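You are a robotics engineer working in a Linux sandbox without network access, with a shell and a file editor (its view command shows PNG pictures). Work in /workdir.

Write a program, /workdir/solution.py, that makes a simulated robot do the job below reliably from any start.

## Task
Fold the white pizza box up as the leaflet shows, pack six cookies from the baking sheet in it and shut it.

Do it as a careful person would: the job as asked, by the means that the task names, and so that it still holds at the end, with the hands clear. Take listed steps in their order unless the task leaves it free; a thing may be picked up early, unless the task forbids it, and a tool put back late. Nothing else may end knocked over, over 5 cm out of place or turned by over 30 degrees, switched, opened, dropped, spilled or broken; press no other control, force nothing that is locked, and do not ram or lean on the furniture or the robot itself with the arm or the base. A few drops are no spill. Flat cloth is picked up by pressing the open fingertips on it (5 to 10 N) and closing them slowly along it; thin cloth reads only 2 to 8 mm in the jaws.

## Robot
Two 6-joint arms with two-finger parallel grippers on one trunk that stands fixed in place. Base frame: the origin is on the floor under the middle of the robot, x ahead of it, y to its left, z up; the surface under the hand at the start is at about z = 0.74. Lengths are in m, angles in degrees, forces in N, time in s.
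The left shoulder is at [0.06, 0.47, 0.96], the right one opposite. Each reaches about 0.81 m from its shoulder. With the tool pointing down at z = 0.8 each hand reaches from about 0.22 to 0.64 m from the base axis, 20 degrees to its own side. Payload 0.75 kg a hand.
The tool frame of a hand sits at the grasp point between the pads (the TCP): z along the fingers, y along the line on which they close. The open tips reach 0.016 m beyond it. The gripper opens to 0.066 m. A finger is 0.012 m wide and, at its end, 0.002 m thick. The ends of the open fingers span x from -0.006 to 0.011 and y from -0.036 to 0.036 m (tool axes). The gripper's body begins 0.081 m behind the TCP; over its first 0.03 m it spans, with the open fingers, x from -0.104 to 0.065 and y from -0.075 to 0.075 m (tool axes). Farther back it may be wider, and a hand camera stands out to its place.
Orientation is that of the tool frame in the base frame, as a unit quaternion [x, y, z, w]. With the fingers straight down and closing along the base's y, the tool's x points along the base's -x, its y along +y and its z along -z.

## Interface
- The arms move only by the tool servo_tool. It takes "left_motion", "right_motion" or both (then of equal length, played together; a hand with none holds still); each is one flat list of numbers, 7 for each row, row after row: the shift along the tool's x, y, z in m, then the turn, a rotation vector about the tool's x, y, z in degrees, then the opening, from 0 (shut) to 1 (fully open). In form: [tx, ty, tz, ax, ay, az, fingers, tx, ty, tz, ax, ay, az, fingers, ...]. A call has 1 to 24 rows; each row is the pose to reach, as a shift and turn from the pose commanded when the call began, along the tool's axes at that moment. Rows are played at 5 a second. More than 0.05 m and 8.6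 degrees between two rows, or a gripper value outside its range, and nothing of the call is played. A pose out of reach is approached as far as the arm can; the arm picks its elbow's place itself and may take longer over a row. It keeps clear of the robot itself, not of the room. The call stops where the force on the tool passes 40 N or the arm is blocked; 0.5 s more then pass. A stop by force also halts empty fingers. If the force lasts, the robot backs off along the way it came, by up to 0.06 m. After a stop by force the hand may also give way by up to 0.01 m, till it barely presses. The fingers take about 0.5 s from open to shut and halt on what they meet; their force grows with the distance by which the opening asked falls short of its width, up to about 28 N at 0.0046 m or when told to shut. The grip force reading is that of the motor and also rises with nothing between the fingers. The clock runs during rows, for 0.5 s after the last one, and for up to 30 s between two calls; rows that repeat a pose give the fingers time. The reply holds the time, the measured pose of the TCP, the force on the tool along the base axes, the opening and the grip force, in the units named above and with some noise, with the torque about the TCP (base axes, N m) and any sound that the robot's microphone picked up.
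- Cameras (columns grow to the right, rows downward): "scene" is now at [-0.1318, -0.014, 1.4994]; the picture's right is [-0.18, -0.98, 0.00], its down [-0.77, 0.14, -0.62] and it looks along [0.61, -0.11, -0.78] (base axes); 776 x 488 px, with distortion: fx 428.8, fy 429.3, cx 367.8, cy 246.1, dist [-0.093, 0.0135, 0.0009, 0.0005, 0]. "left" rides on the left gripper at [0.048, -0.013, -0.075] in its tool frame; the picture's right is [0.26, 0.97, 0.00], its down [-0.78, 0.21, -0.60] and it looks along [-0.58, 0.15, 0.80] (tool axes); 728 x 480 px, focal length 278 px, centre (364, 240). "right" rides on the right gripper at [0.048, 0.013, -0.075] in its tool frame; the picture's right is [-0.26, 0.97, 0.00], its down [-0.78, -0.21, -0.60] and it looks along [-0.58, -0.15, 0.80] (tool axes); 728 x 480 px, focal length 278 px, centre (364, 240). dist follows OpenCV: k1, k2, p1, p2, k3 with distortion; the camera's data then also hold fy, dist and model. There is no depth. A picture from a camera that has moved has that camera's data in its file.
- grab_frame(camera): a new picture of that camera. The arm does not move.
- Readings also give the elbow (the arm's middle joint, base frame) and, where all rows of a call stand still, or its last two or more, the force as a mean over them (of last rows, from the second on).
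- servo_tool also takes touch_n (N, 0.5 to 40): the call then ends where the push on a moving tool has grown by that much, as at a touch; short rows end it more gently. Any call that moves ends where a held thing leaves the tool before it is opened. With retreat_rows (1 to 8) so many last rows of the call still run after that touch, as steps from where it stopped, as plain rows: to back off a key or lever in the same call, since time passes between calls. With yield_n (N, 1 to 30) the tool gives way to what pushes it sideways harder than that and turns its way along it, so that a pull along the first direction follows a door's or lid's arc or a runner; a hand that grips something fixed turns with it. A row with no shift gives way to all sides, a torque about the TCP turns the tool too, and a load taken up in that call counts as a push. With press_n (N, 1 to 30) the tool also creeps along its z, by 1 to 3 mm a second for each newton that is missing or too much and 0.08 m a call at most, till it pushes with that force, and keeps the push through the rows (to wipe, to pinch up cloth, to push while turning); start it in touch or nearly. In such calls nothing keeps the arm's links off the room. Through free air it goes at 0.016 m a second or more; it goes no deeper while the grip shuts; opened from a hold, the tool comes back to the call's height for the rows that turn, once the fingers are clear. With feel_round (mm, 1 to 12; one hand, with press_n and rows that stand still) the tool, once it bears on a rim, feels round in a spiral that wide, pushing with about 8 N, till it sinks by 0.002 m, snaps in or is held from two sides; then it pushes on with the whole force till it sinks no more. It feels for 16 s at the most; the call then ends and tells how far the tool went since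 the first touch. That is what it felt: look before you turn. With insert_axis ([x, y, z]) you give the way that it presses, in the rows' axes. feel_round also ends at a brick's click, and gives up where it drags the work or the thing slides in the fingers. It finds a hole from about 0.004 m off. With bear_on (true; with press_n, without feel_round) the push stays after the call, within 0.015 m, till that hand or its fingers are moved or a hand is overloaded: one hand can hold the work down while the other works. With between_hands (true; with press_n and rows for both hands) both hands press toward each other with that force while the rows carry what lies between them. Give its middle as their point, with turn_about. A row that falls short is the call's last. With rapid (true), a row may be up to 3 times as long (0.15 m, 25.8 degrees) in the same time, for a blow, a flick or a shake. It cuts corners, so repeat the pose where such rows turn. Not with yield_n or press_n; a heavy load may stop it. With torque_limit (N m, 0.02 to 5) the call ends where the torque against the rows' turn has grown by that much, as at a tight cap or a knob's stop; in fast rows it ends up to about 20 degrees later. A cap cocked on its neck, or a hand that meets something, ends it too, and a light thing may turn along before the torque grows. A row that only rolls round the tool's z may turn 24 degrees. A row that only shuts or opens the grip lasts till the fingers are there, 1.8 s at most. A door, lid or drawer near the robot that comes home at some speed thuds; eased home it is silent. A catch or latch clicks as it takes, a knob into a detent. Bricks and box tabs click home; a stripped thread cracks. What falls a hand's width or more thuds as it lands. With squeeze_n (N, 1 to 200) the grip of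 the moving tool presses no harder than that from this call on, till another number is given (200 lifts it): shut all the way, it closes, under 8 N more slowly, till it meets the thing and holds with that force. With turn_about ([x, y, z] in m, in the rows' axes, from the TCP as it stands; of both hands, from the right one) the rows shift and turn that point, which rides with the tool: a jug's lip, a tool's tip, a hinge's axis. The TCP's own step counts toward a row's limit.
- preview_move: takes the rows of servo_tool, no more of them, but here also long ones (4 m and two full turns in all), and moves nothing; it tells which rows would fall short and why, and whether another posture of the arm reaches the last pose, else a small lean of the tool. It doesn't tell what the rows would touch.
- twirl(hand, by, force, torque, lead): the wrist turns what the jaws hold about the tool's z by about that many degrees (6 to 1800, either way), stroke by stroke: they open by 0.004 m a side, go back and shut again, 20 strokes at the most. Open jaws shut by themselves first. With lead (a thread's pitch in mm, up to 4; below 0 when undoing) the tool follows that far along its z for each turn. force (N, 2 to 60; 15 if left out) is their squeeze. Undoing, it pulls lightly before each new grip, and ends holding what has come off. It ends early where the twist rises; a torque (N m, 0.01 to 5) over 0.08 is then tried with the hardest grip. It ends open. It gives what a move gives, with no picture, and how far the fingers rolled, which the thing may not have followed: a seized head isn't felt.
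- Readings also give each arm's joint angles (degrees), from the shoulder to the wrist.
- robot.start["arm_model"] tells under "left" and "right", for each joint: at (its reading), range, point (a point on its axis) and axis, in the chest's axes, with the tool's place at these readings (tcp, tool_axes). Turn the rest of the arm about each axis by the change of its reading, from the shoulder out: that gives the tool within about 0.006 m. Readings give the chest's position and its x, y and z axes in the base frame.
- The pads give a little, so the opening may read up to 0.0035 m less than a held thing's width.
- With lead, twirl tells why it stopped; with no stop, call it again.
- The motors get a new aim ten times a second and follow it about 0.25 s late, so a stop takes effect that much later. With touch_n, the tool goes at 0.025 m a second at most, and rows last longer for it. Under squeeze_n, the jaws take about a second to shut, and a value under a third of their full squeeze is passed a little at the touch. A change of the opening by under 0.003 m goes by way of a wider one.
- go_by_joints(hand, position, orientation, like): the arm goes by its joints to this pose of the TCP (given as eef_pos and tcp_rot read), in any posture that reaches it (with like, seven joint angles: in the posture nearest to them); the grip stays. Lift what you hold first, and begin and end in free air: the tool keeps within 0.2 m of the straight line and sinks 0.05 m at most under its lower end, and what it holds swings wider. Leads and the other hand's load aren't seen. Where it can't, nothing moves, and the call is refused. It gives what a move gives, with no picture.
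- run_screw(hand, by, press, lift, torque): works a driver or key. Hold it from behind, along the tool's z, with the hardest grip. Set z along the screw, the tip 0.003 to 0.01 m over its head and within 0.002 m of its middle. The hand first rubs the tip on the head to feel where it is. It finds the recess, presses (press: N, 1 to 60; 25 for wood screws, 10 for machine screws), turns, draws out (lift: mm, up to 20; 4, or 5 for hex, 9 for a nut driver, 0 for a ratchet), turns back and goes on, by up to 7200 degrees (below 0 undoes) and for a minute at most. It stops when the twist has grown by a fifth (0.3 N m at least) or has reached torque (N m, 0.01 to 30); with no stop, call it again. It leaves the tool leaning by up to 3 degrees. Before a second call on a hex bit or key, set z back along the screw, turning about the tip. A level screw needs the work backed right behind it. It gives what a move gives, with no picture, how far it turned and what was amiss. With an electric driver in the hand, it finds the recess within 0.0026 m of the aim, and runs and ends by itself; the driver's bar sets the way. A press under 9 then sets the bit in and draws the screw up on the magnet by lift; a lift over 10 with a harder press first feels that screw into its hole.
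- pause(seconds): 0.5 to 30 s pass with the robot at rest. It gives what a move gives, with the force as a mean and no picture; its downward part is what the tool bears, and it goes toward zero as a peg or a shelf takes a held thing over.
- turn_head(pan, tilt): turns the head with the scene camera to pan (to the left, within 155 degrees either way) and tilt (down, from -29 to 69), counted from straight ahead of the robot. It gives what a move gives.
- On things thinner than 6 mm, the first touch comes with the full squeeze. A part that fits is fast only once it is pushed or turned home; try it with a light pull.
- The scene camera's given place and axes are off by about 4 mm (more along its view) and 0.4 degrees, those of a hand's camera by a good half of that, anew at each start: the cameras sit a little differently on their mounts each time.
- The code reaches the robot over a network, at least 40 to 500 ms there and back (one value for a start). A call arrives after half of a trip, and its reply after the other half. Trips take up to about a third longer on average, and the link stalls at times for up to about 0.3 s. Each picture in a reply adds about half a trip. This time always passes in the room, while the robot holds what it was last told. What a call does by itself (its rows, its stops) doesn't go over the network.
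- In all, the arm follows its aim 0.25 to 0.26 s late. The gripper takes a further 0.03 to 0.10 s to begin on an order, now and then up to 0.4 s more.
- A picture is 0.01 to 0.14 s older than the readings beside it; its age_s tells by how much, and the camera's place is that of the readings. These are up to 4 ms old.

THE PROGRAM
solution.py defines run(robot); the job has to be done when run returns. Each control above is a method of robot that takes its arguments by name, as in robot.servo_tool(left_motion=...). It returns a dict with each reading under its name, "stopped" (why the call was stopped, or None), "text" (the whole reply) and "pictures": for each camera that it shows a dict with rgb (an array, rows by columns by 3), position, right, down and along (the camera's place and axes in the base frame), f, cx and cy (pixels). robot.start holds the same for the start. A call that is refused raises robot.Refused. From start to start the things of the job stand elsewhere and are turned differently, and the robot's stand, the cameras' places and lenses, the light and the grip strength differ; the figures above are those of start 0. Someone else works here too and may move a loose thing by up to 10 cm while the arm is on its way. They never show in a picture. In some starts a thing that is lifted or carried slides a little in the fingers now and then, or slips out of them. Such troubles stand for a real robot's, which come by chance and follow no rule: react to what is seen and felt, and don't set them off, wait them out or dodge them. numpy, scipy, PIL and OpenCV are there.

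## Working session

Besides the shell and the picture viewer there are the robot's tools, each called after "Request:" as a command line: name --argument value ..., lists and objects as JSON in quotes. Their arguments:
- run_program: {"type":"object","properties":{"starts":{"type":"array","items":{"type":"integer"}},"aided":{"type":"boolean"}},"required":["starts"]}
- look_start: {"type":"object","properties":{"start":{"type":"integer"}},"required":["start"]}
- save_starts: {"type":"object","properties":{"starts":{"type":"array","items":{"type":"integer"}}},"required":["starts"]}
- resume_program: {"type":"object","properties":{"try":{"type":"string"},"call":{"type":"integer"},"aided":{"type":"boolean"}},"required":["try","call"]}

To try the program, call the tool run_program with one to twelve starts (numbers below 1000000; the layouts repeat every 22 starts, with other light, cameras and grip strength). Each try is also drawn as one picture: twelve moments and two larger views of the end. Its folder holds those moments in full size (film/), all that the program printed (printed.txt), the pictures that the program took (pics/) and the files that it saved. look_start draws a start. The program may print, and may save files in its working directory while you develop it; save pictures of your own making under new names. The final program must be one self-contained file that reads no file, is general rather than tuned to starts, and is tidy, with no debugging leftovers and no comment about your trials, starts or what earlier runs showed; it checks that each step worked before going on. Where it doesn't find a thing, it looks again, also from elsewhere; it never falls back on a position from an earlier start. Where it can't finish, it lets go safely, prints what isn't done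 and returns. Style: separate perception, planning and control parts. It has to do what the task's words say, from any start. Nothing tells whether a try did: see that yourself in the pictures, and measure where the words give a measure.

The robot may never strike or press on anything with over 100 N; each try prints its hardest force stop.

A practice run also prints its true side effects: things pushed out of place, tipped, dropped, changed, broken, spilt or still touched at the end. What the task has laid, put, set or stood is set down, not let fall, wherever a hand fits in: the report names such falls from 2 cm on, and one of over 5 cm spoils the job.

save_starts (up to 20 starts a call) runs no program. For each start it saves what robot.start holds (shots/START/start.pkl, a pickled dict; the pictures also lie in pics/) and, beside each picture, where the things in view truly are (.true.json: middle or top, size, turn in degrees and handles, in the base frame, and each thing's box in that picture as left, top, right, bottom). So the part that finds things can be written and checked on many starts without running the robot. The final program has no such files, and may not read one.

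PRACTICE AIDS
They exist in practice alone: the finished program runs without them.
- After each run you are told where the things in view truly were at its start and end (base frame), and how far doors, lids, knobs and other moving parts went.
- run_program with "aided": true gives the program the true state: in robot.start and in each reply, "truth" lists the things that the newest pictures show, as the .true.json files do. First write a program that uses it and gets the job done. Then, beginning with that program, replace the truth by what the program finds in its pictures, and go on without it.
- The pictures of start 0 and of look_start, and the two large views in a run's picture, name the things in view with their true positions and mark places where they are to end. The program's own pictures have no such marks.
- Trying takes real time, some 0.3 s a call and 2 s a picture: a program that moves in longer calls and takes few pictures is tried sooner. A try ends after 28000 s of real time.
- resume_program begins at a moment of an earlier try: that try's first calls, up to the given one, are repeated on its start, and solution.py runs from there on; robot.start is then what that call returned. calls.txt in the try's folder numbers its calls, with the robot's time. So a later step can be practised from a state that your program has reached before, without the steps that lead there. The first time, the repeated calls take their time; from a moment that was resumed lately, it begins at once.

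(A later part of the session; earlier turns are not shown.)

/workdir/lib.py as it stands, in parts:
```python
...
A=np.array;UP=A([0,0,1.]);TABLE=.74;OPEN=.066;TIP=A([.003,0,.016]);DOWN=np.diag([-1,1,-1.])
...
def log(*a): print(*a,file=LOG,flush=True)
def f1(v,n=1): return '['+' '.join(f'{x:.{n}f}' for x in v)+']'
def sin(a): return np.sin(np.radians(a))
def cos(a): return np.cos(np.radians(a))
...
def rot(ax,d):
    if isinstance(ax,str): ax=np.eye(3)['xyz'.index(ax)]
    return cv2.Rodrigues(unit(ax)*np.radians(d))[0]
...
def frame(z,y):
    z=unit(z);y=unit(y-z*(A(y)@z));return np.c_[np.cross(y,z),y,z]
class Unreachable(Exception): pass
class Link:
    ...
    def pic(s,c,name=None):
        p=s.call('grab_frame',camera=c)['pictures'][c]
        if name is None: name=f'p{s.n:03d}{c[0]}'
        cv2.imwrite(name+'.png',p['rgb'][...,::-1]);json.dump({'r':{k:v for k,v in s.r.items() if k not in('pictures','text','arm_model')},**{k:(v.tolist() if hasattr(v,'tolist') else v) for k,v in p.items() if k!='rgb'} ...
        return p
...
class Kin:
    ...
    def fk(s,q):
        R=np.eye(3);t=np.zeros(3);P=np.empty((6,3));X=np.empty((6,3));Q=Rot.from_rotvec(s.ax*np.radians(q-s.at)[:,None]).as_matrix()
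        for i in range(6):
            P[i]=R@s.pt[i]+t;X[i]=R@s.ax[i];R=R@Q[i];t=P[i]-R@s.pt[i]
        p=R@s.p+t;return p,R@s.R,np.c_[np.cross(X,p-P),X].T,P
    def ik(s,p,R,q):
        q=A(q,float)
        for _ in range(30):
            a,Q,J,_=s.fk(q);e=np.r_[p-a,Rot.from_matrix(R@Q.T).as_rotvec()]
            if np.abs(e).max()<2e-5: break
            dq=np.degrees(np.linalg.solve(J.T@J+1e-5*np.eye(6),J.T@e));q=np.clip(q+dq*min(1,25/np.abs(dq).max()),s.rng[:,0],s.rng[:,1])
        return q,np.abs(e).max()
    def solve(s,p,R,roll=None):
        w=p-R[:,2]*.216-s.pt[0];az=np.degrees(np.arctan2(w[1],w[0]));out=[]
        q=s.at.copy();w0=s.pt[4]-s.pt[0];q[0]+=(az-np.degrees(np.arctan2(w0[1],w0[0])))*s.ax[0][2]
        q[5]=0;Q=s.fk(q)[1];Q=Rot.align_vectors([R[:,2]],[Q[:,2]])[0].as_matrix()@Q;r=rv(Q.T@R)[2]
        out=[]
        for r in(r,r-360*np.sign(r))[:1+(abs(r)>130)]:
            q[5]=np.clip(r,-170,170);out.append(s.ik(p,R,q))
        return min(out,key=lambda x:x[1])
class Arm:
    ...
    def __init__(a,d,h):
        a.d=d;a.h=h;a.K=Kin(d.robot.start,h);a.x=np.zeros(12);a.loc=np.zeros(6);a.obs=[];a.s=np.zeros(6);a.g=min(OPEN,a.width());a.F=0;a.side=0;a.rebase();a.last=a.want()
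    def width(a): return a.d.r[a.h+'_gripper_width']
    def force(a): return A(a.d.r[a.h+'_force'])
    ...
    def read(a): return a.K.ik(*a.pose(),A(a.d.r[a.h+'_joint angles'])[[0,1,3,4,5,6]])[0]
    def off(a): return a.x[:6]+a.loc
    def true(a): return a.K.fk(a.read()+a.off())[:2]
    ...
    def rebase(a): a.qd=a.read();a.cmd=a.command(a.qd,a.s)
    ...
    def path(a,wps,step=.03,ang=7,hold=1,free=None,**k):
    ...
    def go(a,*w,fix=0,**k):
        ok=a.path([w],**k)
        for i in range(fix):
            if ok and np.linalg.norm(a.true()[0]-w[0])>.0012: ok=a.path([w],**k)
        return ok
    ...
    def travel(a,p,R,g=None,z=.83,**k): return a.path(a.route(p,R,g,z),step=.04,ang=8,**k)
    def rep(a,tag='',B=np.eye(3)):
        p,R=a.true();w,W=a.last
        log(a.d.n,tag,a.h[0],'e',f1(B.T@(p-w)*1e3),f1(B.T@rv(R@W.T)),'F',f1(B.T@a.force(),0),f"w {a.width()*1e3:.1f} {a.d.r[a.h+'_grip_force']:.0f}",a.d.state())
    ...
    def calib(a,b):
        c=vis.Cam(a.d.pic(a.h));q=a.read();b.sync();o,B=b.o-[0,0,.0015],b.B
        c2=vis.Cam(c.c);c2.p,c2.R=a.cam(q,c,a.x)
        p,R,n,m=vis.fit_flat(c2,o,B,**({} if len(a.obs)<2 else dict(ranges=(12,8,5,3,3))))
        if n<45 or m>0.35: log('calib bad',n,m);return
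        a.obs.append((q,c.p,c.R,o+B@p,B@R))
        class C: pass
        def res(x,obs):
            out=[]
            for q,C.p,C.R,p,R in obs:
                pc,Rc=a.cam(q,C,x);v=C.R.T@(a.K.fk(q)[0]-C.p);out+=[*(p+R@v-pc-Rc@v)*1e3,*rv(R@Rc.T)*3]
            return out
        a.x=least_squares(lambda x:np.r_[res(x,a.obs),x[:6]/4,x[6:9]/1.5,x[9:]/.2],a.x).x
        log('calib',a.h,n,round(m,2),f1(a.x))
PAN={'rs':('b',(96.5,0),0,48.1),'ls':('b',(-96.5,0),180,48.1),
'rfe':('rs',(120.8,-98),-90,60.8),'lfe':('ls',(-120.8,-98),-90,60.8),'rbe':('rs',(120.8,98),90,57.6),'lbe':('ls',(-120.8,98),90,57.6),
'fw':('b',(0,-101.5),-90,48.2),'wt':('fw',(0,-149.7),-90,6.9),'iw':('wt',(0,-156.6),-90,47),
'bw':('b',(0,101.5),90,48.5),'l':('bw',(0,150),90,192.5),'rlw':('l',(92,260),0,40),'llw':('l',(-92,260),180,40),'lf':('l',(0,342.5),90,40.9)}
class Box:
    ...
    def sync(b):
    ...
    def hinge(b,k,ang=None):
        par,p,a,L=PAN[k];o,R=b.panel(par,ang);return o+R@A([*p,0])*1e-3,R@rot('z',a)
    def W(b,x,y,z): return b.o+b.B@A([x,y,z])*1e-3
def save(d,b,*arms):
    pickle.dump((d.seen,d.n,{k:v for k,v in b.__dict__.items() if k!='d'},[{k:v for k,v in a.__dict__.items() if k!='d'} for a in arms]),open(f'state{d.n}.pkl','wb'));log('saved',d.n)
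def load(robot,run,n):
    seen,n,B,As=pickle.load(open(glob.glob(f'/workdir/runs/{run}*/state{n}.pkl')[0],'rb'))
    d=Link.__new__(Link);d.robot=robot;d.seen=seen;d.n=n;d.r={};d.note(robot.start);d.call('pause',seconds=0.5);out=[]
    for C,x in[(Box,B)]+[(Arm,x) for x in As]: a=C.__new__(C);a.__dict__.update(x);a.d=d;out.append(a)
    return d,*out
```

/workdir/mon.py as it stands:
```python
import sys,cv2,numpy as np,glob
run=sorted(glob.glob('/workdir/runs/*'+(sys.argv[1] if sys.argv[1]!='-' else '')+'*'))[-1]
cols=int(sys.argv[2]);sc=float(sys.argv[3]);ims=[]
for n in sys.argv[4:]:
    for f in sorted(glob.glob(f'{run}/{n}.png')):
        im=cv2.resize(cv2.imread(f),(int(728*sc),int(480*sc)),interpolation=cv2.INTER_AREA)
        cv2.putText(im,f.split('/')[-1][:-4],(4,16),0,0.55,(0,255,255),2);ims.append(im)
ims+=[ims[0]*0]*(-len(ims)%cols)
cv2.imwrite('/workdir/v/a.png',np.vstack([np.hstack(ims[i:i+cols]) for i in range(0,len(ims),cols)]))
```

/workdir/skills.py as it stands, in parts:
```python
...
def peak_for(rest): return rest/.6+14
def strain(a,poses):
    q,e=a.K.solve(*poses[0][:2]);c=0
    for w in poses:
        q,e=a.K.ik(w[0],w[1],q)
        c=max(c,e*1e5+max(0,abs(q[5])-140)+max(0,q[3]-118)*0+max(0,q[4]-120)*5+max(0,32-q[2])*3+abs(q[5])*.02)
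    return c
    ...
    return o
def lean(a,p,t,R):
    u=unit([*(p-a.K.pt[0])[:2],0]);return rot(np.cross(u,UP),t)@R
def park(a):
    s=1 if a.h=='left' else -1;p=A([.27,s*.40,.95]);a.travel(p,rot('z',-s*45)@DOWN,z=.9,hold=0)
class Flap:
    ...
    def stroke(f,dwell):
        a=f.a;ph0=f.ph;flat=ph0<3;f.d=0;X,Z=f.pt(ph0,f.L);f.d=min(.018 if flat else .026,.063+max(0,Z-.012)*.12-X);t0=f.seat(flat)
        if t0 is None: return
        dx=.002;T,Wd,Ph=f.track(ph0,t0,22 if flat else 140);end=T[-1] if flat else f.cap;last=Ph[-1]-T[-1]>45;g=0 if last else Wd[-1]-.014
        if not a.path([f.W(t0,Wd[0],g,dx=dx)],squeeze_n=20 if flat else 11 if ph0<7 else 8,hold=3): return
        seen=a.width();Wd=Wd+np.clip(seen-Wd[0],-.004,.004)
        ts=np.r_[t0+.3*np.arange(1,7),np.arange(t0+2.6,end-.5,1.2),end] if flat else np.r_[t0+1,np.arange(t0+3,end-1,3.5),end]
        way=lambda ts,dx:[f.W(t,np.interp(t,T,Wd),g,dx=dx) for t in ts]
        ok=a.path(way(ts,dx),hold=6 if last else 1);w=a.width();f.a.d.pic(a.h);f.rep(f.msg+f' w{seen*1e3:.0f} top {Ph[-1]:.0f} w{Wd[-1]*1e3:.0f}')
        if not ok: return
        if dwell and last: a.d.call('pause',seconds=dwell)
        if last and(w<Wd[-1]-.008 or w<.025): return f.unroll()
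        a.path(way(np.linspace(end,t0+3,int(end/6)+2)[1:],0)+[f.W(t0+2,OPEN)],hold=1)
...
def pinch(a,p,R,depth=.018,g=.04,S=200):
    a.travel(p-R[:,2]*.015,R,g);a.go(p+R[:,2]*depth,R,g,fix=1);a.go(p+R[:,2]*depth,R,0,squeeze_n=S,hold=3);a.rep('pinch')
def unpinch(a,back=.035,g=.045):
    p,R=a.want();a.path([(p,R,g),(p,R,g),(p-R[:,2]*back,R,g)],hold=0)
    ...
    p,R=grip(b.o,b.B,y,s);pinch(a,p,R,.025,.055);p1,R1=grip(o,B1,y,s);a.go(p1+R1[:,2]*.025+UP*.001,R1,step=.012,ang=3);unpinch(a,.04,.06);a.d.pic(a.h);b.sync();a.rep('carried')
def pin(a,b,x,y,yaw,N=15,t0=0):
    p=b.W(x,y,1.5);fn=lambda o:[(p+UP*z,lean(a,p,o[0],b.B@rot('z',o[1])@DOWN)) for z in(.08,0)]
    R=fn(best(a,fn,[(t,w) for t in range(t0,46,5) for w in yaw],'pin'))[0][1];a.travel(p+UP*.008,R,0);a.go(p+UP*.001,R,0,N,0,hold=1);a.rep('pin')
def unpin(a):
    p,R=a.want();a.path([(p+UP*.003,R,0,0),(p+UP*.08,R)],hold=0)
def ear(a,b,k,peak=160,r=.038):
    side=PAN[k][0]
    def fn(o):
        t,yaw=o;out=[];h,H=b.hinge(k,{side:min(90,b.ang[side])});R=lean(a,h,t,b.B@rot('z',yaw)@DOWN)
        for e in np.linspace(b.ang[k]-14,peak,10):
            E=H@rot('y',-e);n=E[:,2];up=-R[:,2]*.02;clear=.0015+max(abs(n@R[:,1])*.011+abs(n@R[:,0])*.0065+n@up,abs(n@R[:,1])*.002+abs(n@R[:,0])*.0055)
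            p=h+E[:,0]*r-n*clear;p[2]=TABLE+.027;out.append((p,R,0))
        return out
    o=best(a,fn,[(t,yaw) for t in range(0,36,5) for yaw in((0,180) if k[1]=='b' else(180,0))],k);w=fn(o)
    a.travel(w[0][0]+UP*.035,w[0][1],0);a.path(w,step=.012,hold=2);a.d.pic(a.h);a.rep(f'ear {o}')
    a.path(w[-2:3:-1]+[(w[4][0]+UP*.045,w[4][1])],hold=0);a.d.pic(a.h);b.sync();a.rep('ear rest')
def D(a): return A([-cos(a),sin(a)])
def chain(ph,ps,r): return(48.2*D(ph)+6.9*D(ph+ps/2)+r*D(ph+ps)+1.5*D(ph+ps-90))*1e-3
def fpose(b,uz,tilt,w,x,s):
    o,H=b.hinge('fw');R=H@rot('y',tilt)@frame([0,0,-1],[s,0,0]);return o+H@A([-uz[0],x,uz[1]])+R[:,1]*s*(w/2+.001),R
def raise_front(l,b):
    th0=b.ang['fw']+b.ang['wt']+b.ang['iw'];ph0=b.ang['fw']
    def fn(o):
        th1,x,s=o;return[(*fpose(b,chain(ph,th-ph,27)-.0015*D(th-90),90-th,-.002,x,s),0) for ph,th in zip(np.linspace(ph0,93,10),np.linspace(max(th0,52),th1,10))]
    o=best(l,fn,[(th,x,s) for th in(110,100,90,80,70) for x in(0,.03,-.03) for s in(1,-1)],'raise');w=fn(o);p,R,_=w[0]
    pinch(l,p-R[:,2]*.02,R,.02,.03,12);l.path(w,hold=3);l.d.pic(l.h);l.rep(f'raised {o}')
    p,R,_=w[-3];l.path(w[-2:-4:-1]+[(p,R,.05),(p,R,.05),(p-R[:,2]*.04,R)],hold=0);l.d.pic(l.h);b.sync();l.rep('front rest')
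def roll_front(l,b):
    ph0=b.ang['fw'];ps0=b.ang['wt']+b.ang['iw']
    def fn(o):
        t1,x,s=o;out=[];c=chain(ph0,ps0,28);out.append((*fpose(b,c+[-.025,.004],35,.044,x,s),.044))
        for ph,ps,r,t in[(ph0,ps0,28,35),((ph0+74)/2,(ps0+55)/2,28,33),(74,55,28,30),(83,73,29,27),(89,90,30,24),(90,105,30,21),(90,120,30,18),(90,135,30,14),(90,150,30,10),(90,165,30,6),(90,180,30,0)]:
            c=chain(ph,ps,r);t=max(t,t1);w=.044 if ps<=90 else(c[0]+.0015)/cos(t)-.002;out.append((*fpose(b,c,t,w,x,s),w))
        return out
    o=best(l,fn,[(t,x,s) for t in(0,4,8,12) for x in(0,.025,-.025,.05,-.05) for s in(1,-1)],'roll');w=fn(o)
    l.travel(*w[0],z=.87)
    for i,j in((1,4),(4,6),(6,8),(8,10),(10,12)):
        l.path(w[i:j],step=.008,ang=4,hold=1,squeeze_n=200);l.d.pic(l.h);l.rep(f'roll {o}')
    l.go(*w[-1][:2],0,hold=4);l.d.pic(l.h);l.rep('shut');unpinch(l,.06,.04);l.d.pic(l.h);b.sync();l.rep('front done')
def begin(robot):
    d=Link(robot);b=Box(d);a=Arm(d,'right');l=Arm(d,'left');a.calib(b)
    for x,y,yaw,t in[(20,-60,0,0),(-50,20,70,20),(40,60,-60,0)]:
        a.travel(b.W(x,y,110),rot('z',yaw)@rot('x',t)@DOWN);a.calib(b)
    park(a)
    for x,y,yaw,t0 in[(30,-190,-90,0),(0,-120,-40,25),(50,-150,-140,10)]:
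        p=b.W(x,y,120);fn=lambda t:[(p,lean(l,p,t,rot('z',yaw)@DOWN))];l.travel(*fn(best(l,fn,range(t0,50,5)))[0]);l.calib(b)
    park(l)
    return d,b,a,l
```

View /workdir/v/leaf.png

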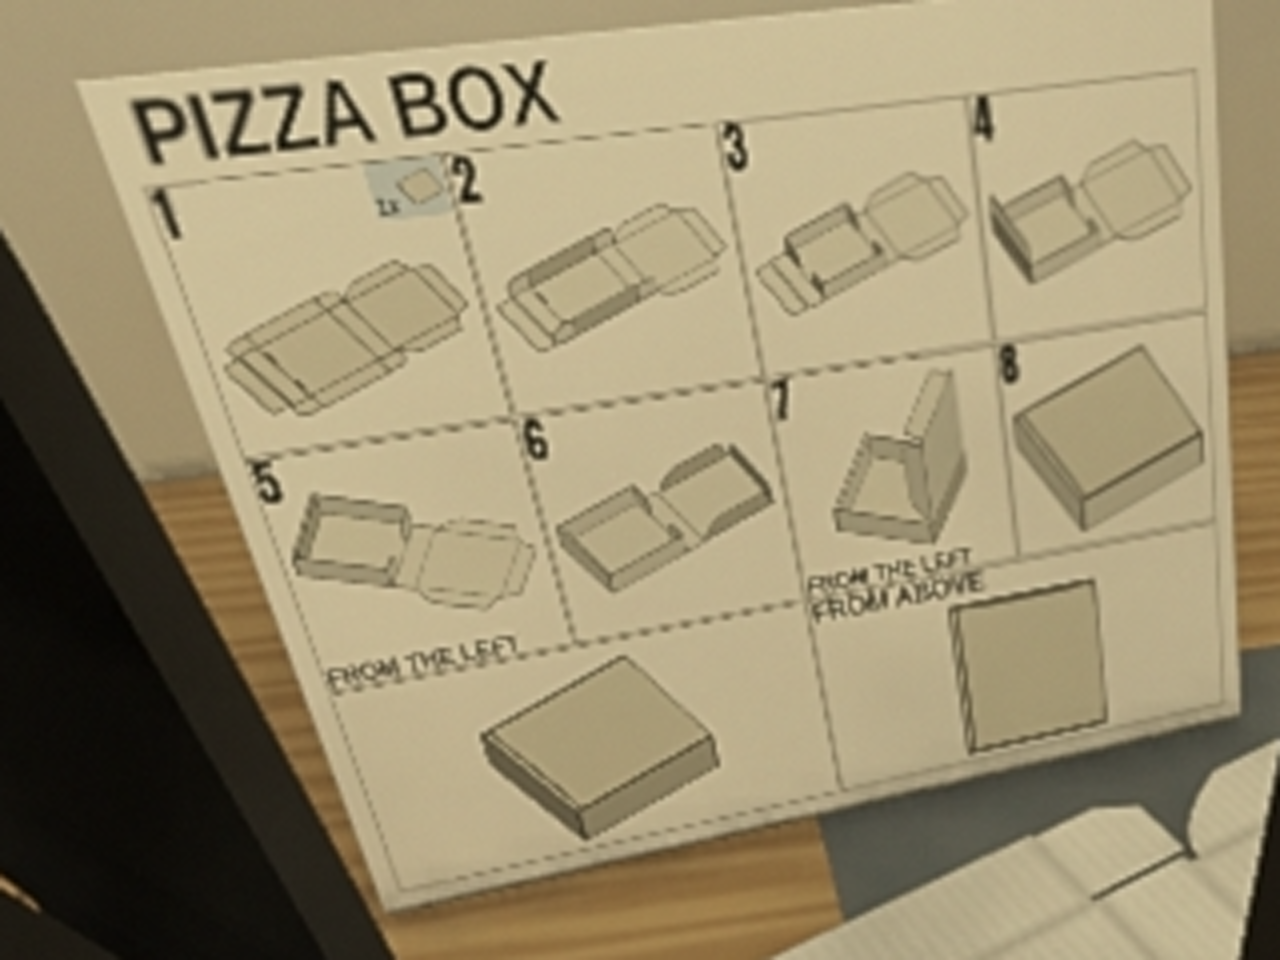

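View /workdir/start0/pics/000_scene.png

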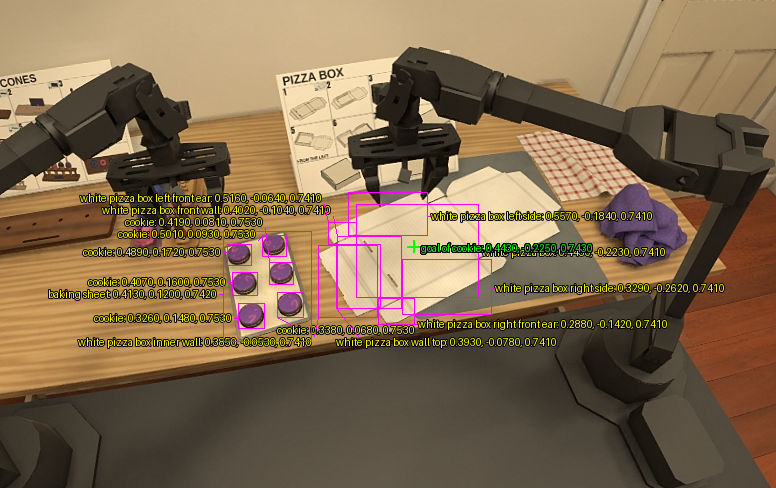

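View /workdir/runs/039_start4/film.png

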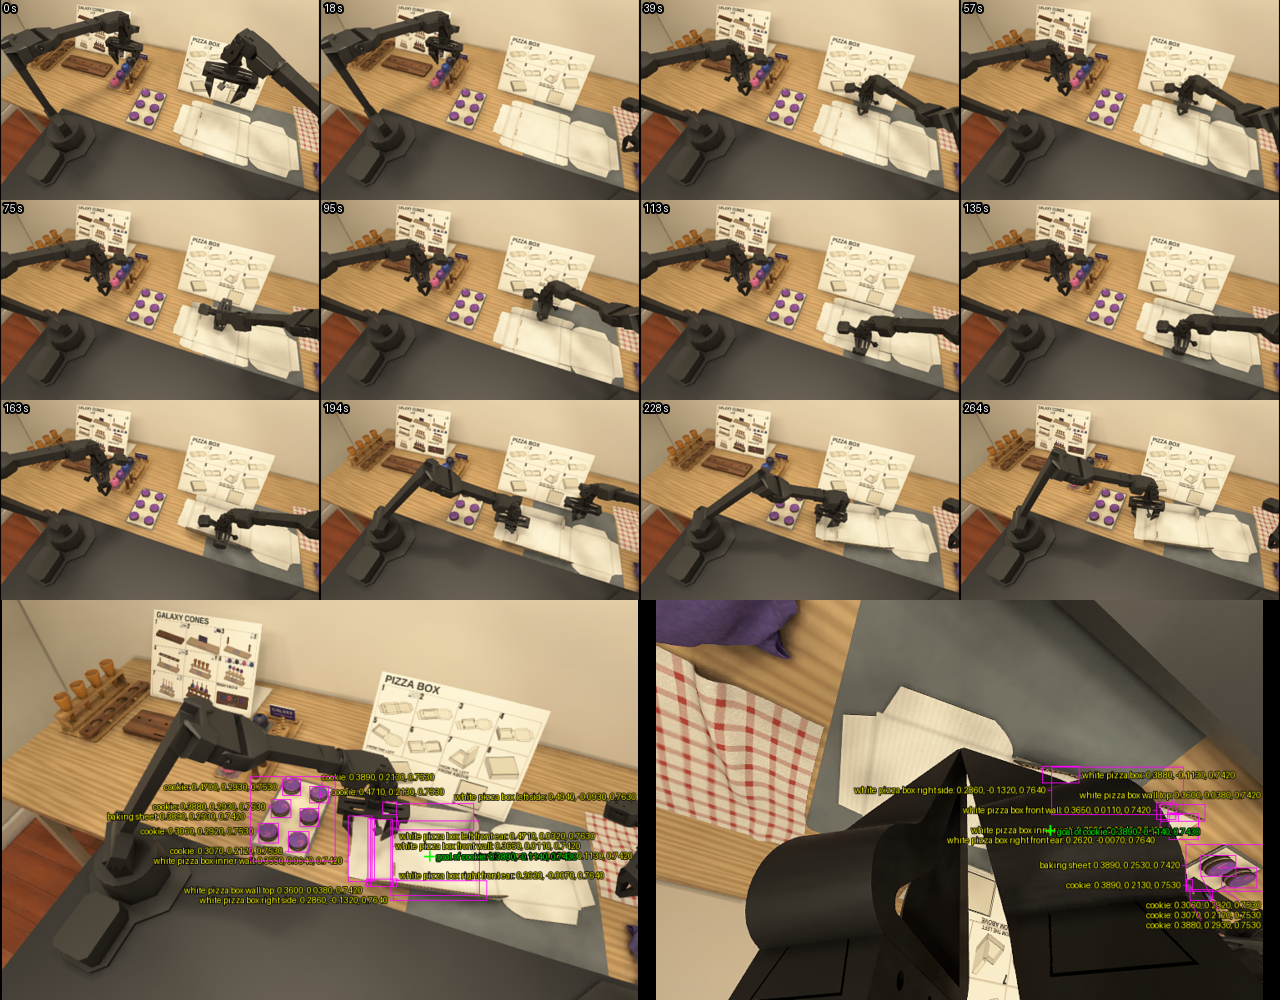

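```bash
cd /workdir && sed -n 112,128p runs/039_start4/calls.txt | cut -c1-200; python3 mon.py 039_start4 2 0.8 'p11[6-9]*' 'p12[0-6]*'; ls runs/039_start4/p1*.png
```

```text
112 174.7 s grab_frame
113 178.6 s servo_tool
114 182.7 s servo_tool
115 183.8 s servo_tool
116 184.0 s grab_frame
117 186.3 s servo_tool
118 191.4 s servo_tool
119 191.5 s grab_frame
120 193.7 s servo_tool
121 194.0 s grab_frame
122 196.8 s servo_tool
123 201.7 s servo_tool
124 201.8 s grab_frame
125 204.2 s servo_tool
126 204.4 s grab_frame
127 206.1 s servo_tool
128 208.8 s servo_tool
runs/039_start4/p101r.png
runs/039_start4/p104r.png
runs/039_start4/p106r.png
runs/039_start4/p112r.png
runs/039_start4/p116r.png
runs/039_start4/p119r.png
runs/039_start4/p121r.png
runs/039_start4/p124r.png
runs/039_start4/p126r.png
runs/039_start4/p130l.png
runs/039_start4/p136l.png
runs/039_start4/p143l.png
runs/039_start4/p146l.png
runs/039_start4/p152l.png
runs/039_start4/p155l.png
runs/039_start4/p164l.png
runs/039_start4/p167l.png
runs/039_start4/p169l.png
```

View /workdir/v/a.png

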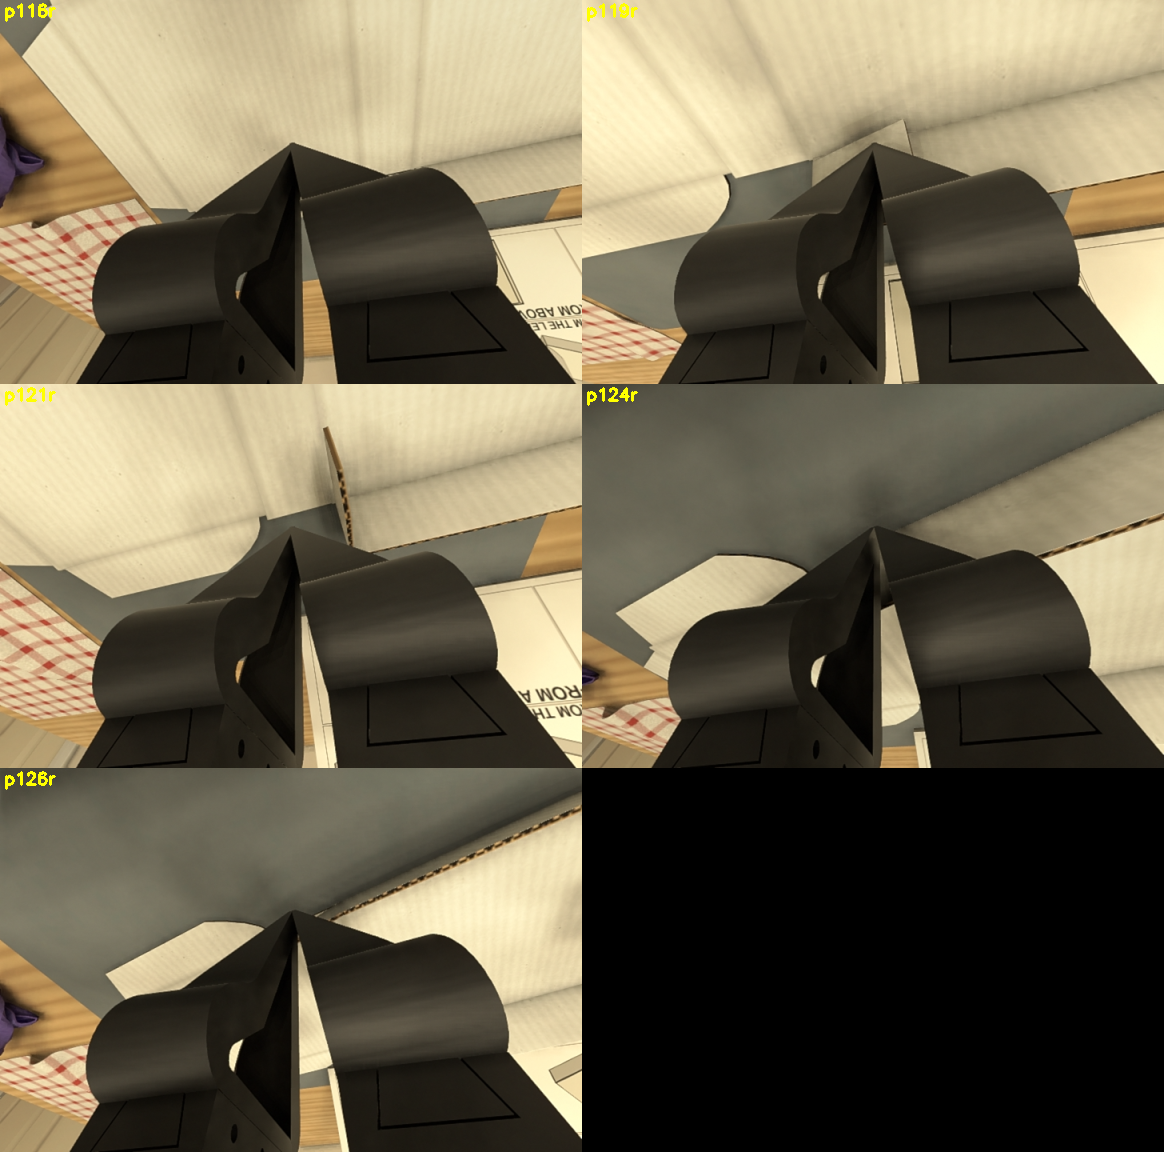

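```bash
cd /workdir
python3 - <<'E'
import json,numpy as np
for i in range(22):
    d={}
    for c in ['scene','left','right']:
        for t in json.load(open(f'shots/{i}/pics/000_{c}.true.json'))['things']: d[t['name']]=t
    b=d['white pizza box'];s=d.get('baking sheet');a=np.radians(s['yaw']);R=np.array([[np.cos(a),-np.sin(a)],[np.sin(a),np.cos(a)]])
    C=np.array(s['centre'][:2])+(np.array([[1,1],[1,-1],[-1,1],[-1,-1]])*np.array(s['size'][:2])/2)@R.T
    o=[(k,t['centre'][:2]) for k,t in d.items() if 'pizza' not in k and k not in('cookie','baking sheet')]
    print(i,b['centre'][:2],round(b['yaw']%360-180),'sheet',s['centre'][:2],s['yaw'],'ymax box',round(C[:,1].min()-.215,3),o[:3])
print(s);print(d['white pizza box lid']);print(d['white pizza box lid flap'] if 'white pizza box lid flap' in d else '');print(b)
E
```

```text
0 [0.443, -0.223] 19 sheet [0.413, 0.12] -81.0 ymax box -0.189 []Traceback (most recent call last):
  File "<stdin>", line 6, in <module>
TypeError: 'NoneType' object is not subscriptable
```

```bash
cd /workdir && python3 - <<'E'
import json,numpy as np
for i in range(22):
    d={};ck=[]
    for c in ['scene','left','right']:
        for t in json.load(open(f'shots/{i}/pics/000_{c}.true.json'))['things']:
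            d[t['name']]=t
            if t['name']=='cookie': ck.append(t['centre'])
    b=d['white pizza box'];s=d.get('baking sheet');ck=np.array(ck)
    print(i,b['centre'][:2],round(b['yaw']%360-180),'cookies x',ck[:,0].min(),ck[:,0].max(),'y',ck[:,1].min(),ck[:,1].max(),'yc max',round(ck[:,1].min()-.045-.215,3))
print(s);print(d['white pizza box lid']);print(b)
E
```

```text
0 [0.443, -0.223] 19 cookies x 0.326 0.501 y 0.068 0.172 yc max -0.192
1 [0.322, -0.074] -22 cookies x 0.311 0.481 y 0.225 0.317 yc max -0.035
2 [0.307, -0.201] -28 cookies x 0.343 0.515 y 0.122 0.218 yc max -0.138
3 [0.334, -0.065] -37 cookies x 0.327 0.501 y 0.223 0.326 yc max -0.037
4 [0.381, -0.119] -1 cookies x 0.306 0.471 y 0.212 0.293 yc max -0.048
5 [0.311, -0.299] 23 cookies x 0.28 0.458 y 0.032 0.147 yc max -0.228
6 [0.374, -0.221] -5 cookies x 0.297 0.42 y 0.041 0.221 yc max -0.219
7 [0.468, -0.193] -2 cookies x 0.363 0.528 y 0.145 0.225 yc max -0.115
8 [0.379, -0.275] -12 cookies x 0.315 0.487 y -0.01 0.087 yc max -0.27
9 [0.368, -0.261] 11 cookies x 0.306 0.484 y -0.008 0.108 yc max -0.268
10 [0.413, -0.247] -31 cookies x 0.364 0.528 y 0.07 0.15 yc max -0.19
11 [0.446, -0.249] 12 cookies x 0.381 0.48 y 0.003 0.176 yc max -0.257
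12 [0.399, -0.096] 2 cookies x 0.349 0.477 y 0.207 0.387 yc max -0.053
13 [0.356, -0.199] 32 cookies x 0.314 0.478 y 0.12 0.2 yc max -0.14
14 [0.366, -0.183] -31 cookies x 0.298 0.467 y 0.171 0.261 yc max -0.089
15 [0.351, -0.24] 22 cookies x 0.302 0.412 y 0.04 0.216 yc max -0.22
16 [0.461, -0.064] 3 cookies x 0.413 0.587 y 0.245 0.351 yc max -0.015
17 [0.361, -0.142] -12 cookies x 0.313 0.491 y 0.128 0.245 yc max -0.132
18 [0.31, -0.148] -2 cookies x 0.373 0.544 y 0.124 0.22 yc max -0.136
19 [0.448, -0.24] 5 cookies x 0.434 0.616 y 0.056 0.194 yc max -0.204
20 [0.404, -0.028] 5 cookies x 0.314 0.478 y 0.22 0.3 yc max -0.04
21 [0.382, -0.201] -33 cookies x 0.28 0.41 y 0.082 0.263 yc max -0.178
{'name': 'baking sheet', 'centre': [0.345, 0.172, 0.742], 'size': [0.15, 0.25, 0.004], 'yaw': -161.0, 'tilt': 0, 'foot_top_z': [0.74, 0.744], 'box': [496, 0, 728, 143]}Traceback (most recent call last):
  File "<stdin>", line 10, in <module>
KeyError: 'white pizza box lid'
```

```bash
cd /workdir && grep calib runs/039_start4/log.txt | tail -5; grep calib runs/031_start4/log.txt | tail -5;  grep calib runs/039_start17/log.txt | tail -4; python3 - <<'E'
import json,glob
for f in ['runs/039_start4/p116r.json']:
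    for t in json.load(open(f))['r']['truth']:
        if 'pizza' in t['name']: print({k:v for k,v in t.items() if k not in('box',)})
E
cat runs/039_start4/printed.txt | tail -5
```

```text
calib right 109 0.14 [-0.6 0.0 0.3 -0.0 0.7 3.9 -1.7 -2.2 -0.8 -0.0 -0.1 -0.0]
calib right 112 0.06 [-0.6 -0.0 0.4 -0.1 0.7 3.9 -1.6 -2.2 -0.2 0.0 -0.0 0.0]
calib left 219 0.24 [0.6 0.0 -0.3 -2.6 1.2 1.7 -0.0 -0.0 -0.0 0.0 0.0 0.0]
calib left 110 0.1 [1.0 0.1 -0.6 -2.9 1.5 2.3 1.3 0.3 -0.2 0.0 0.1 0.0]
calib left 187 0.13 [0.9 0.2 -0.7 -2.8 1.4 2.1 1.8 -0.3 -0.3 0.0 0.1 0.0]
calib right 107 0.1 [-0.6 -0.0 0.4 -0.1 0.7 3.9 -1.7 -2.0 -0.7 0.0 -0.1 -0.1]
calib right 110 0.07 [-0.6 -0.1 0.5 -0.2 0.6 3.9 -1.6 -2.0 -0.1 0.0 -0.1 -0.0]
calib left 220 0.24 [0.6 0.0 -0.3 -2.6 1.2 1.7 -0.1 -0.0 -0.0 0.0 0.0 0.0]
calib left 101 0.1 [0.9 0.1 -0.6 -2.8 1.5 2.2 1.3 0.2 -0.2 0.0 0.1 0.0]
calib left 187 0.14 [0.8 0.3 -0.8 -2.8 1.5 2.1 1.7 -0.3 -0.3 0.0 0.1 0.1]
calib right 102 0.08 [0.4 -0.2 -0.5 -1.5 0.9 -0.8 1.0 -0.6 -2.7 0.1 -0.0 -0.0]
calib left 184 0.16 [-1.2 -0.3 0.6 2.2 0.0 1.5 0.0 -0.0 0.0 -0.0 -0.0 -0.0]
calib left 89 0.08 [-0.9 -0.3 0.3 2.1 0.3 2.0 1.3 0.5 -0.4 0.1 0.1 0.0]
calib left 152 0.12 [-0.9 -0.1 -0.1 2.3 0.6 1.9 1.9 1.0 -0.1 -0.0 0.1 0.0]
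{'name': 'white pizza box', 'centre': [0.355, -0.129, 0.741], 'size': [0.193, 0.203, 0.003], 'yaw': 180.0, 'tilt': 0, 'foot_top_z': [0.74, 0.743]}
{'name': 'white pizza box inside', 'top': [0.355, -0.13, 0.743], 'size': [0.166, 0.166], 'yaw': 180.0}
{'name': 'white pizza box front wall', 'centre': [0.355, -0.003, 0.741], 'moves': 'turns', 'axis': [1.0, 0.0, 0.0], 'pivot': [0.355, -0.027, 0.741], 'now': -0.1, 'shut_open': [90.0, 0.0]}
{'name': 'white pizza box wall top', 'centre': [0.355, 0.025, 0.741], 'moves': 'turns', 'axis': [1.0, 0.0, 0.0], 'pivot': [0.355, 0.021, 0.741], 'now': 0.5, 'shut_open': [90.0, 0.0]}
{'name': 'white pizza box inner wall', 'centre': [0.355, 0.051, 0.742], 'handles': [[0.355, 0.067, 0.742]], 'moves': 'turns', 'axis': [1.0, 0.0, 0.0], 'pivot': [0.355, 0.028, 0.741], 'now': -0.0, 'shut_open': [90.0, 0.0]}
{'name': 'white pizza box right front ear', 'centre': [0.251, -0.001, 0.764], 'handles': [[0.252, 0.022, 0.76]], 'moves': 'turns', 'axis': [0.32, 0.0, -0.95], 'pivot': [0.251, -0.03, 0.765], 'now': -0.5, 'shut_open': [90.0, 0.0]}
{'name': 'white pizza box lid', 'centre': [0.354, -0.375, 0.742], 'moves': 'turns', 'axis': [-1.0, 0.0, 0.0], 'pivot': [0.354, -0.278, 0.742], 'now': -0.0, 'shut_open': [90.0, 0.0]}
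{'name': 'white pizza box left front ear', 'centre': [0.46, -0.001, 0.764], 'handles': [[0.457, 0.021, 0.755]], 'moves': 'turns', 'axis': [0.33, 0.0, 0.94], 'pivot': [0.46, -0.031, 0.765], 'now': -0.6, 'shut_open': [90.0, 0.0]}
{'name': 'white pizza box back wall', 'centre': [0.354, -0.254, 0.742], 'moves': 'turns', 'axis': [-1.0, 0.0, 0.0], 'pivot': [0.354, -0.23, 0.742], 'now': -0.0, 'shut_open': [90.0, 0.0]}
{'name': 'white pizza box right side', 'centre': [0.25, -0.128, 0.764], 'moves': 'turns', 'axis': [0.0, 1.0, 0.0], 'pivot': [0.258, -0.128, 0.741], 'now': 71.4, 'shut_open': [90.0, 0.0]}
    ~~~~~~~~~~~~~~~~~~~~~~~~~~~~~~~~~~~^^^^
  File "/workdir/skills.py", line 82, in fold
    if f.ph<rest-8: raise Unreachable('not folded')
                    ^^^^^^^^^^^^^^^^^^^^^^^^^^^^^^^
lib.Unreachable: not folded
```

```bash
cd /workdir && python3 - <<'E'
import cv2,numpy as np
a=cv2.imread('runs/039_start4/film/'+sorted(__import__('os').listdir('runs/039_start4/film'))[9]);print(a.shape,sorted(__import__('os').listdir('runs/039_start4/film')))
cv2.imwrite('v/a.png',cv2.resize(a,None,fx=1.5,fy=1.5,interpolation=cv2.INTER_CUBIC))
E
```

```text
(400, 640, 3) ['00_0s.png', '01_18s.png', '02_39s.png', '03_57s.png', '04_75s.png', '05_95s.png', '06_113s.png', '07_135s.png', '08_163s.png', '09_194s.png', '10_228s.png', '11_264s.png']
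```

View /workdir/v/a.png

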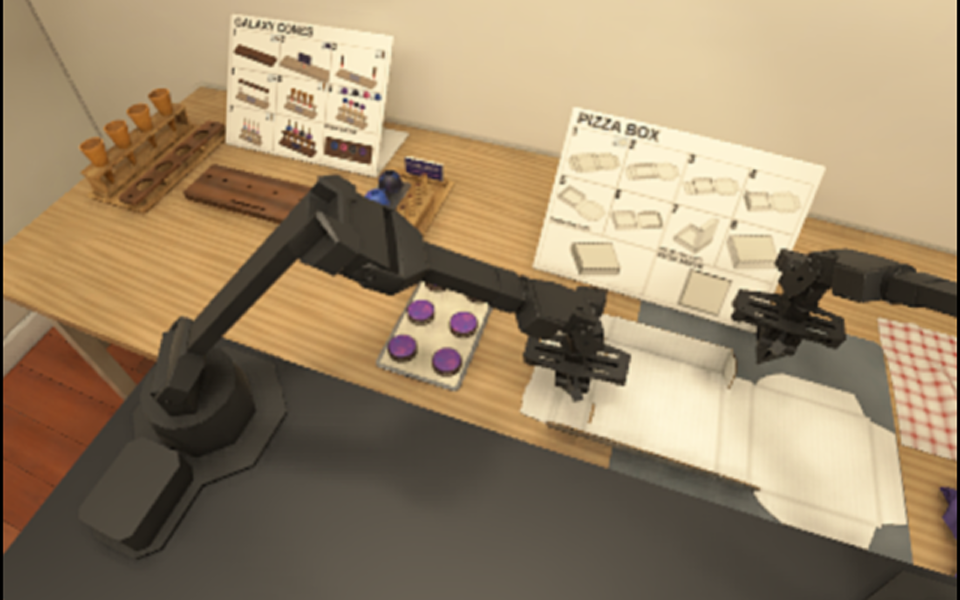

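```bash
cd /workdir && python3 - <<'E'
s=open('lib.py').read()
# touch observations in the calibration
s=s.replace("a.obs=[];","a.obs=[];a.taps=[];")
s=s.replace("""        a.obs.append((q,c.p,c.R,o+B@p,B@R))
        class C: pass""","""        a.obs.append((q,c.p,c.R,o+B@p,B@R));a.refit();log('calib',a.h,n,round(m,2),f1(a.x))
    def touch(a,p,R):
        a.travel(p+UP*.009,R,0)
        for dz in(.004,.008,.012):
            a.go(p-UP*dz,R,0,hold=2,free=False,step=.005);z=a.true()[0][2]
            if z>p[2]-dz+.0025: break
        a.taps.append((a.read(),p[2]));log('touch',a.h,dz,f'{(z-p[2])*1e3:.1f}',f1(a.force(),0));a.go(p+UP*.03,R);a.refit();log('calib',f1(a.x))
    def refit(a):
        class C: pass""")
s=s.replace("""            return out
        a.x=least""","""            return out+[(a.K.fk(q+x[:6])[0][2]-z)*3e3 for q,z in a.taps]
        a.x=least""")
s=s.replace("""a.x).x
        log('calib',a.h,n,round(m,2),f1(a.x))""","a.x).x")
s=s.replace("""    def rep(a,tag""","""    def body(a,q=None,w=None):
        p,R,_,P=a.K.fk(a.qd+a.off() if q is None else q);S=HAND.copy();S[:8,1]+=np.sign(S[:8,1])*(a.g if w is None else w)/2
        u=np.linspace(0,1,6)[:,None];return np.r_[np.c_[p+S[:,:3]@R.T,S[:,3]],np.c_[P[3]+(P[2]-P[3])*u,np.full(6,.042)]]
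    def rep(a,tag""")
s=s.replace("class Unreachable","""HAND=A([(0,s*y,-z,r) for s in(1,-1) for y,z,r in((1,6,5),(4,20,9),(9,40,15),(11,65,21))]+[(0,y,-112,24) for y in(-55,-20,20,55)]+[(45,0,-98,24),(40,0,-125,25),(-45,0,-128,31),(-76,0,-128,31),(0,0,-165,40),(0,0,-216,45)])*1e-3
def gap(S,T): return(np.linalg.norm(S[:,None,:3]-T[None,:,:3],axis=2)-S[:,None,3]-T[None,:,3]).min()
class Unreachable""")
s=s.replace("    return d,*out","    for a in out[1:]: a.rebase();a.F=0\n    out[1].o=out[2];out[2].o=out[1]\n    return d,*out")
s=s.replace("{k:v for k,v in a.__dict__.items() if k!='d'} for a in arms","{k:v for k,v in a.__dict__.items() if k not in('d','o')} for a in arms")
open('lib.py','w').write(s)

s=open('skills.py').read()
s=s.replace(s[s.index('def strain'):s.index('def lean')],'''def strain(a,poses,other=None,keep=None):
    q,e=a.K.solve(*poses[0][:2]);c=0
    for w in poses:
        q,e=a.K.ik(w[0],w[1],q)
        if e>1e-3: return 100+e*1e4
        S=a.body(q,w[2] if len(w)>2 and w[2] is not None else .05);low=S[:,2]-S[:,3];m=min((low[8:]-TABLE-.028).min(),(S[:,0]-S[:,3]-.158)[low<.86].min(initial=1),1 if other is None else gap(S,other)-.01)
        if keep is not None: keep.append(S)
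        c=max(c,max(0,abs(q[5])-140)+max(0,q[4]-120)*5+max(0,32-q[2])*3+abs(q[5])*.02+max(0,-m)*2e3)
    return c
def best(a,fn,options,tag='',other=True,step=.7):
    S=a.o.body() if other is True else other;out=[]
    for i,o in enumerate(options):
        if out and min(out)[0]<i*step: break
        out.append((strain(a,fn(o),S)+i*step,i,o))
    c,i,o=min(out);a.cost=c-i*step
    if c-i*step>12: log('STRAIN',tag,round(c-i*step),o)
    return o
''')
s=s.replace("a=f.a;ph0=f.ph;flat=ph0<3;","a=f.a;ph0=f.ph;flat=ph0<3;f.N=21 if flat else 17 if ph0<7 else 15;")
s=s.replace(s[s.index('def pin(a'):s.index('def unpin(a')],'''def pin_pose(a,b,xs,y,other,tilts=range(0,41,5)):
    def fn(o):
        t,x,w=o;p=b.W(x,y,1.5);R=lean(a,p,t,b.B@rot('z',w)@DOWN);return[(p+UP*z,R,0) for z in(.06,0)]
    return fn(best(a,fn,[(t,x,w) for t in tilts for x in xs for w in(180,0,90,-90)],'pin',other,.1))[1][:2]
def pin(a,p,R,N=15):
    a.travel(p+UP*.008,R,0);a.go(p+UP*.001,R,0,N,0,hold=1);a.rep('pin')
''')
s=s.replace(s[s.index('def ear(a'):s.index('def D(a)')],'''def ear_way(a,b,k,o,peak=160):
    t,yaw=o;side=PAN[k][0];out=[];h,H=b.hinge(k,{side:min(90,b.ang[side])});R=lean(a,h,t,b.B@rot('z',yaw)@DOWN)
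    for e in np.linspace(b.ang[k]-12,peak,11):
        E=H@rot('y',-e);n=E[:,2];up=-R[:,2]*.02;clear=.0015+max(abs(n@R[:,1])*.011+abs(n@R[:,0])*.0065+n@up,abs(n@R[:,1])*.002+abs(n@R[:,0])*.0055)
        p=h+E[:,0]*np.interp(e,[30,90],[.050,.040])-n*clear;p[2]=TABLE+np.interp(e,[0,50,130,160],[.022,.030,.030,.024]);out.append((p,R,0))
    return out
EAR=[(t,yaw) for t in range(0,41,5) for yaw in(180,0,90,-90)]
def ear(a,b,k,steps=()):
    o=best(a,lambda o:ear_way(a,b,k,o),EAR,k,step=.2);w=ear_way(a,b,k,o)
    a.travel(w[0][0]+UP*.035,w[0][1],0);i=0
    for j in(*steps,11):
        ok=a.path(w[i:j],step=.012,hold=2);a.d.pic(a.h);a.rep(f'ear {k} {o} {j}');i=j
        if not ok: break
    a.path((w[-2:4:-1] if ok else[])+[(w[5 if ok else 0][0]+UP*.045,w[0][1])],hold=0);a.d.pic(a.h);b.sync();a.rep('ear rest')
def ears(a,b,ks,xs,y,steps=()):
    l=a.o;keep=[]
    for k in ks: strain(a,ear_way(a,b,k,best(a,lambda o:ear_way(a,b,k,o),[e for e in EAR if e[0]>=10],k,None,.2)),None,keep)
    pin(l,*pin_pose(l,b,xs,y,np.vstack(keep)))
    for k in ks: ear(a,b,k,steps)
    unpin(l)
''')
s=s.replace(s[s.index('def raise_front'):s.index('def roll_front')],'''def raise_front(a,b,shift):
    l=a.o;d=a.d;h,H=b.hinge('rs')
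    def grip(o): y,s,t=o;return[(h+H@A([0,y,.022]),H@rot('y',t)@frame([0,0,-1],[s,0,0]))]
    p,R=grip(best(a,grip,[(y,s,t) for t in(8,16) for y in(.06,.04) for s in(1,-1)],'hold'))[0]
    pinch(a,p-R[:,2]*.025,R,.025,.055);a.go(p+UP*.036,R,step=.012);d.pic('left');a.rep('lifted')
    def fn(o):
        t,x,s=o;out=[(*fpose(b,uz,t,OPEN,x,-s),OPEN) for uz in()]
        for u,z,tt in[(125,30,t),(122,4,t),(87,4,t)]+[(87*cos(ph)+3*sin(ph),max(4,87*sin(ph)-3*cos(ph)),min(t,np.interp(ph,[40,90],[t,25]))) for ph in(10,25,40,55,70,85,98)]:
            q,Q=fpose(b,A([u,z])*1e-3,tt,-.002,x,s);out.append((q-Q[:,1]*s*.034,Q,OPEN))
        return out
    o=best(l,fn,[(t,x,s) for t in(44,40) for x in(.04,.02,0) for s in(1,-1)],'slip');w=fn(o)
    l.travel(*w[0]);l.path(w[1:3],step=.012);d.pic('left');l.rep(f'slipped {o}')
    a.go(p+UP*.001,R,step=.012);l.path(w[3:7],step=.02);d.pic('left');l.rep('half');l.path(w[7:],step=.02,hold=3);d.pic('left');l.rep('raised')
    l.path([w[-2],w[-3],(w[-3][0]-w[-3][1][:,2]*.05,w[-3][1])],hold=0);a.go(p+UP*.001+shift,R,step=.015);unpinch(a,.04,.06);d.pic('left');b.sync();l.rep('front rest')
''')
s=s.replace("t1,x,s=o;out=[];c=chain(ph0,ps0,28);out.append((*fpose(b,c+[-.025,.004],35,.044,x,s),.044))","t1,x,s=o;out=[];c=chain(ph0,ps0,47);out.append((*fpose(b,c+[-.014,-.016],35,.012,x,s),.012))")
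s=s.replace("c=chain(ph,ps,r);t=max(t,t1);w=.044 if ps<=90 else(c[0]+.0015)/cos(t)-.002;out.append","c=chain(ph,ps,r) if ph>ph0 else chain(ph,ps,47)+[-.006,-.016];t=max(t,t1);w=.012 if ph<70 else .044 if ps<=90 else(c[0]+.0015)/cos(t)-.002;out.append")
s=s.replace("d=Link(robot);b=Box(d);a=Arm(d,'right');l=Arm(d,'left');","d=Link(robot);b=Box(d);a=Arm(d,'right');l=Arm(d,'left');a.o=l;l.o=a;")
s=s.replace("    park(a)\n","    a.touch(b.W(0,30,1.5),DOWN);park(a)\n").replace("    park(l)\n","    l.touch(*pin_pose(l,b,(0,30),-128,None));park(l)\n")
s=s.replace("l.travel(*fn(best(l,fn,range(t0,50,5)))[0])","l.travel(*fn(best(l,fn,range(t0,50,5),other=None))[0])")
open('skills.py','w').write(s)
E
cat > t9.py <<'E'
from skills import *
import time,lib
lib.LOG=__import__('sys').stdout
st=pickle.load(open('shots/4/start.pkl','rb'))
class Rb: start=st
st['truth']=json.load(open('runs/039_start4/p001r.json'))['r']['truth']
d=Link(Rb);b=Box(d);a=Arm(d,'right');l=Arm(d,'left');a.o=l;l.o=a;b.ang['ls']=b.ang['rs']=71
for yc in(-.05,-.13,-.2,-.27):
  for xc in(.36,):
    b.o=A([xc,yc,.7415]);b.B=rot('z',180);t=time.time()
    for arm,ks,xs,y in[(a,['lbe','rbe'],(0,40),-128),(a,['lfe','rfe'],(0,40,-40),-194),(l,['lfe','rfe'],(0,40,-40),75)]:
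        keep=[];os=[]
        for k in ks:
            o=best(arm,lambda o:ear_way(arm,b,k,o),[e for e in EAR if e[0]>=10],k,None,.2);strain(arm,ear_way(arm,b,k,o),None,keep);os.append((o,round(arm.cost)))
        if not keep: continue
        p,R=pin_pose(arm.o,b,xs,y,np.vstack(keep));print(yc,arm.h,ks,os,'pin',p,np.degrees(np.arccos(-R[2,2])).round(),round(arm.o.cost))
    print(time.time()-t)
E
python3 t9.py
```

```text
-0.05 right ['lbe', 'rbe'] [((10, 180), 1), ((10, 180), 8)] pin [0.36  0.078 0.743] 0.0 1
-0.05 right ['lfe', 'rfe'] [((35, 180), 1), ((10, 180), 3)] pin [0.4   0.144 0.743] 35.0 1
-0.05 left ['lfe', 'rfe'] [((10, 180), 1), ((10, 180), 6)] pin [ 0.36  -0.125  0.743] 0.0 1
3.7850961685180664
-0.13 right ['lbe', 'rbe'] [((10, 180), 1), ((10, 180), 11)] pin [ 0.36  -0.002  0.743] 0.0 1
-0.13 right ['lfe', 'rfe'] [((15, 180), 1), ((10, 180), 5)] pin [0.4   0.064 0.743] 30.0 1
-0.13 left ['lfe', 'rfe'] [((20, 180), 1), ((10, 180), 4)] pin [ 0.36  -0.205  0.743] 0.0 1
3.6394588947296143
STRAIN rbe 14 (10, 180)
-0.2 right ['lbe', 'rbe'] [((10, 180), 1), ((10, 180), 14)] pin [ 0.32  -0.072  0.743] 5.0 1
-0.2 right ['lfe', 'rfe'] [((10, 180), 1), ((10, 180), 6)] pin [ 0.36  -0.006  0.743] 30.0 2
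-0.2 left ['lfe', 'rfe'] [((40, 180), 1), ((15, 180), 7)] pin [ 0.36  -0.275  0.743] 0.0 1
3.964341640472412
STRAIN rbe 17 (10, 180)
-0.27 right ['lbe', 'rbe'] [((10, 180), 0), ((10, 180), 17)] pin [ 0.32  -0.142  0.743] 20.0 0
-0.27 right ['lfe', 'rfe'] [((10, 180), 1), ((10, 180), 8)] pin [ 0.36  -0.076  0.743] 30.0 1
STRAIN lfe 620 (40, -90)
STRAIN rfe 20 (35, 180)
-0.27 left ['lfe', 'rfe'] [((40, -90), 620), ((35, 180), 20)] pin [ 0.36  -0.345  0.743] 0.0 0
4.354220867156982
```

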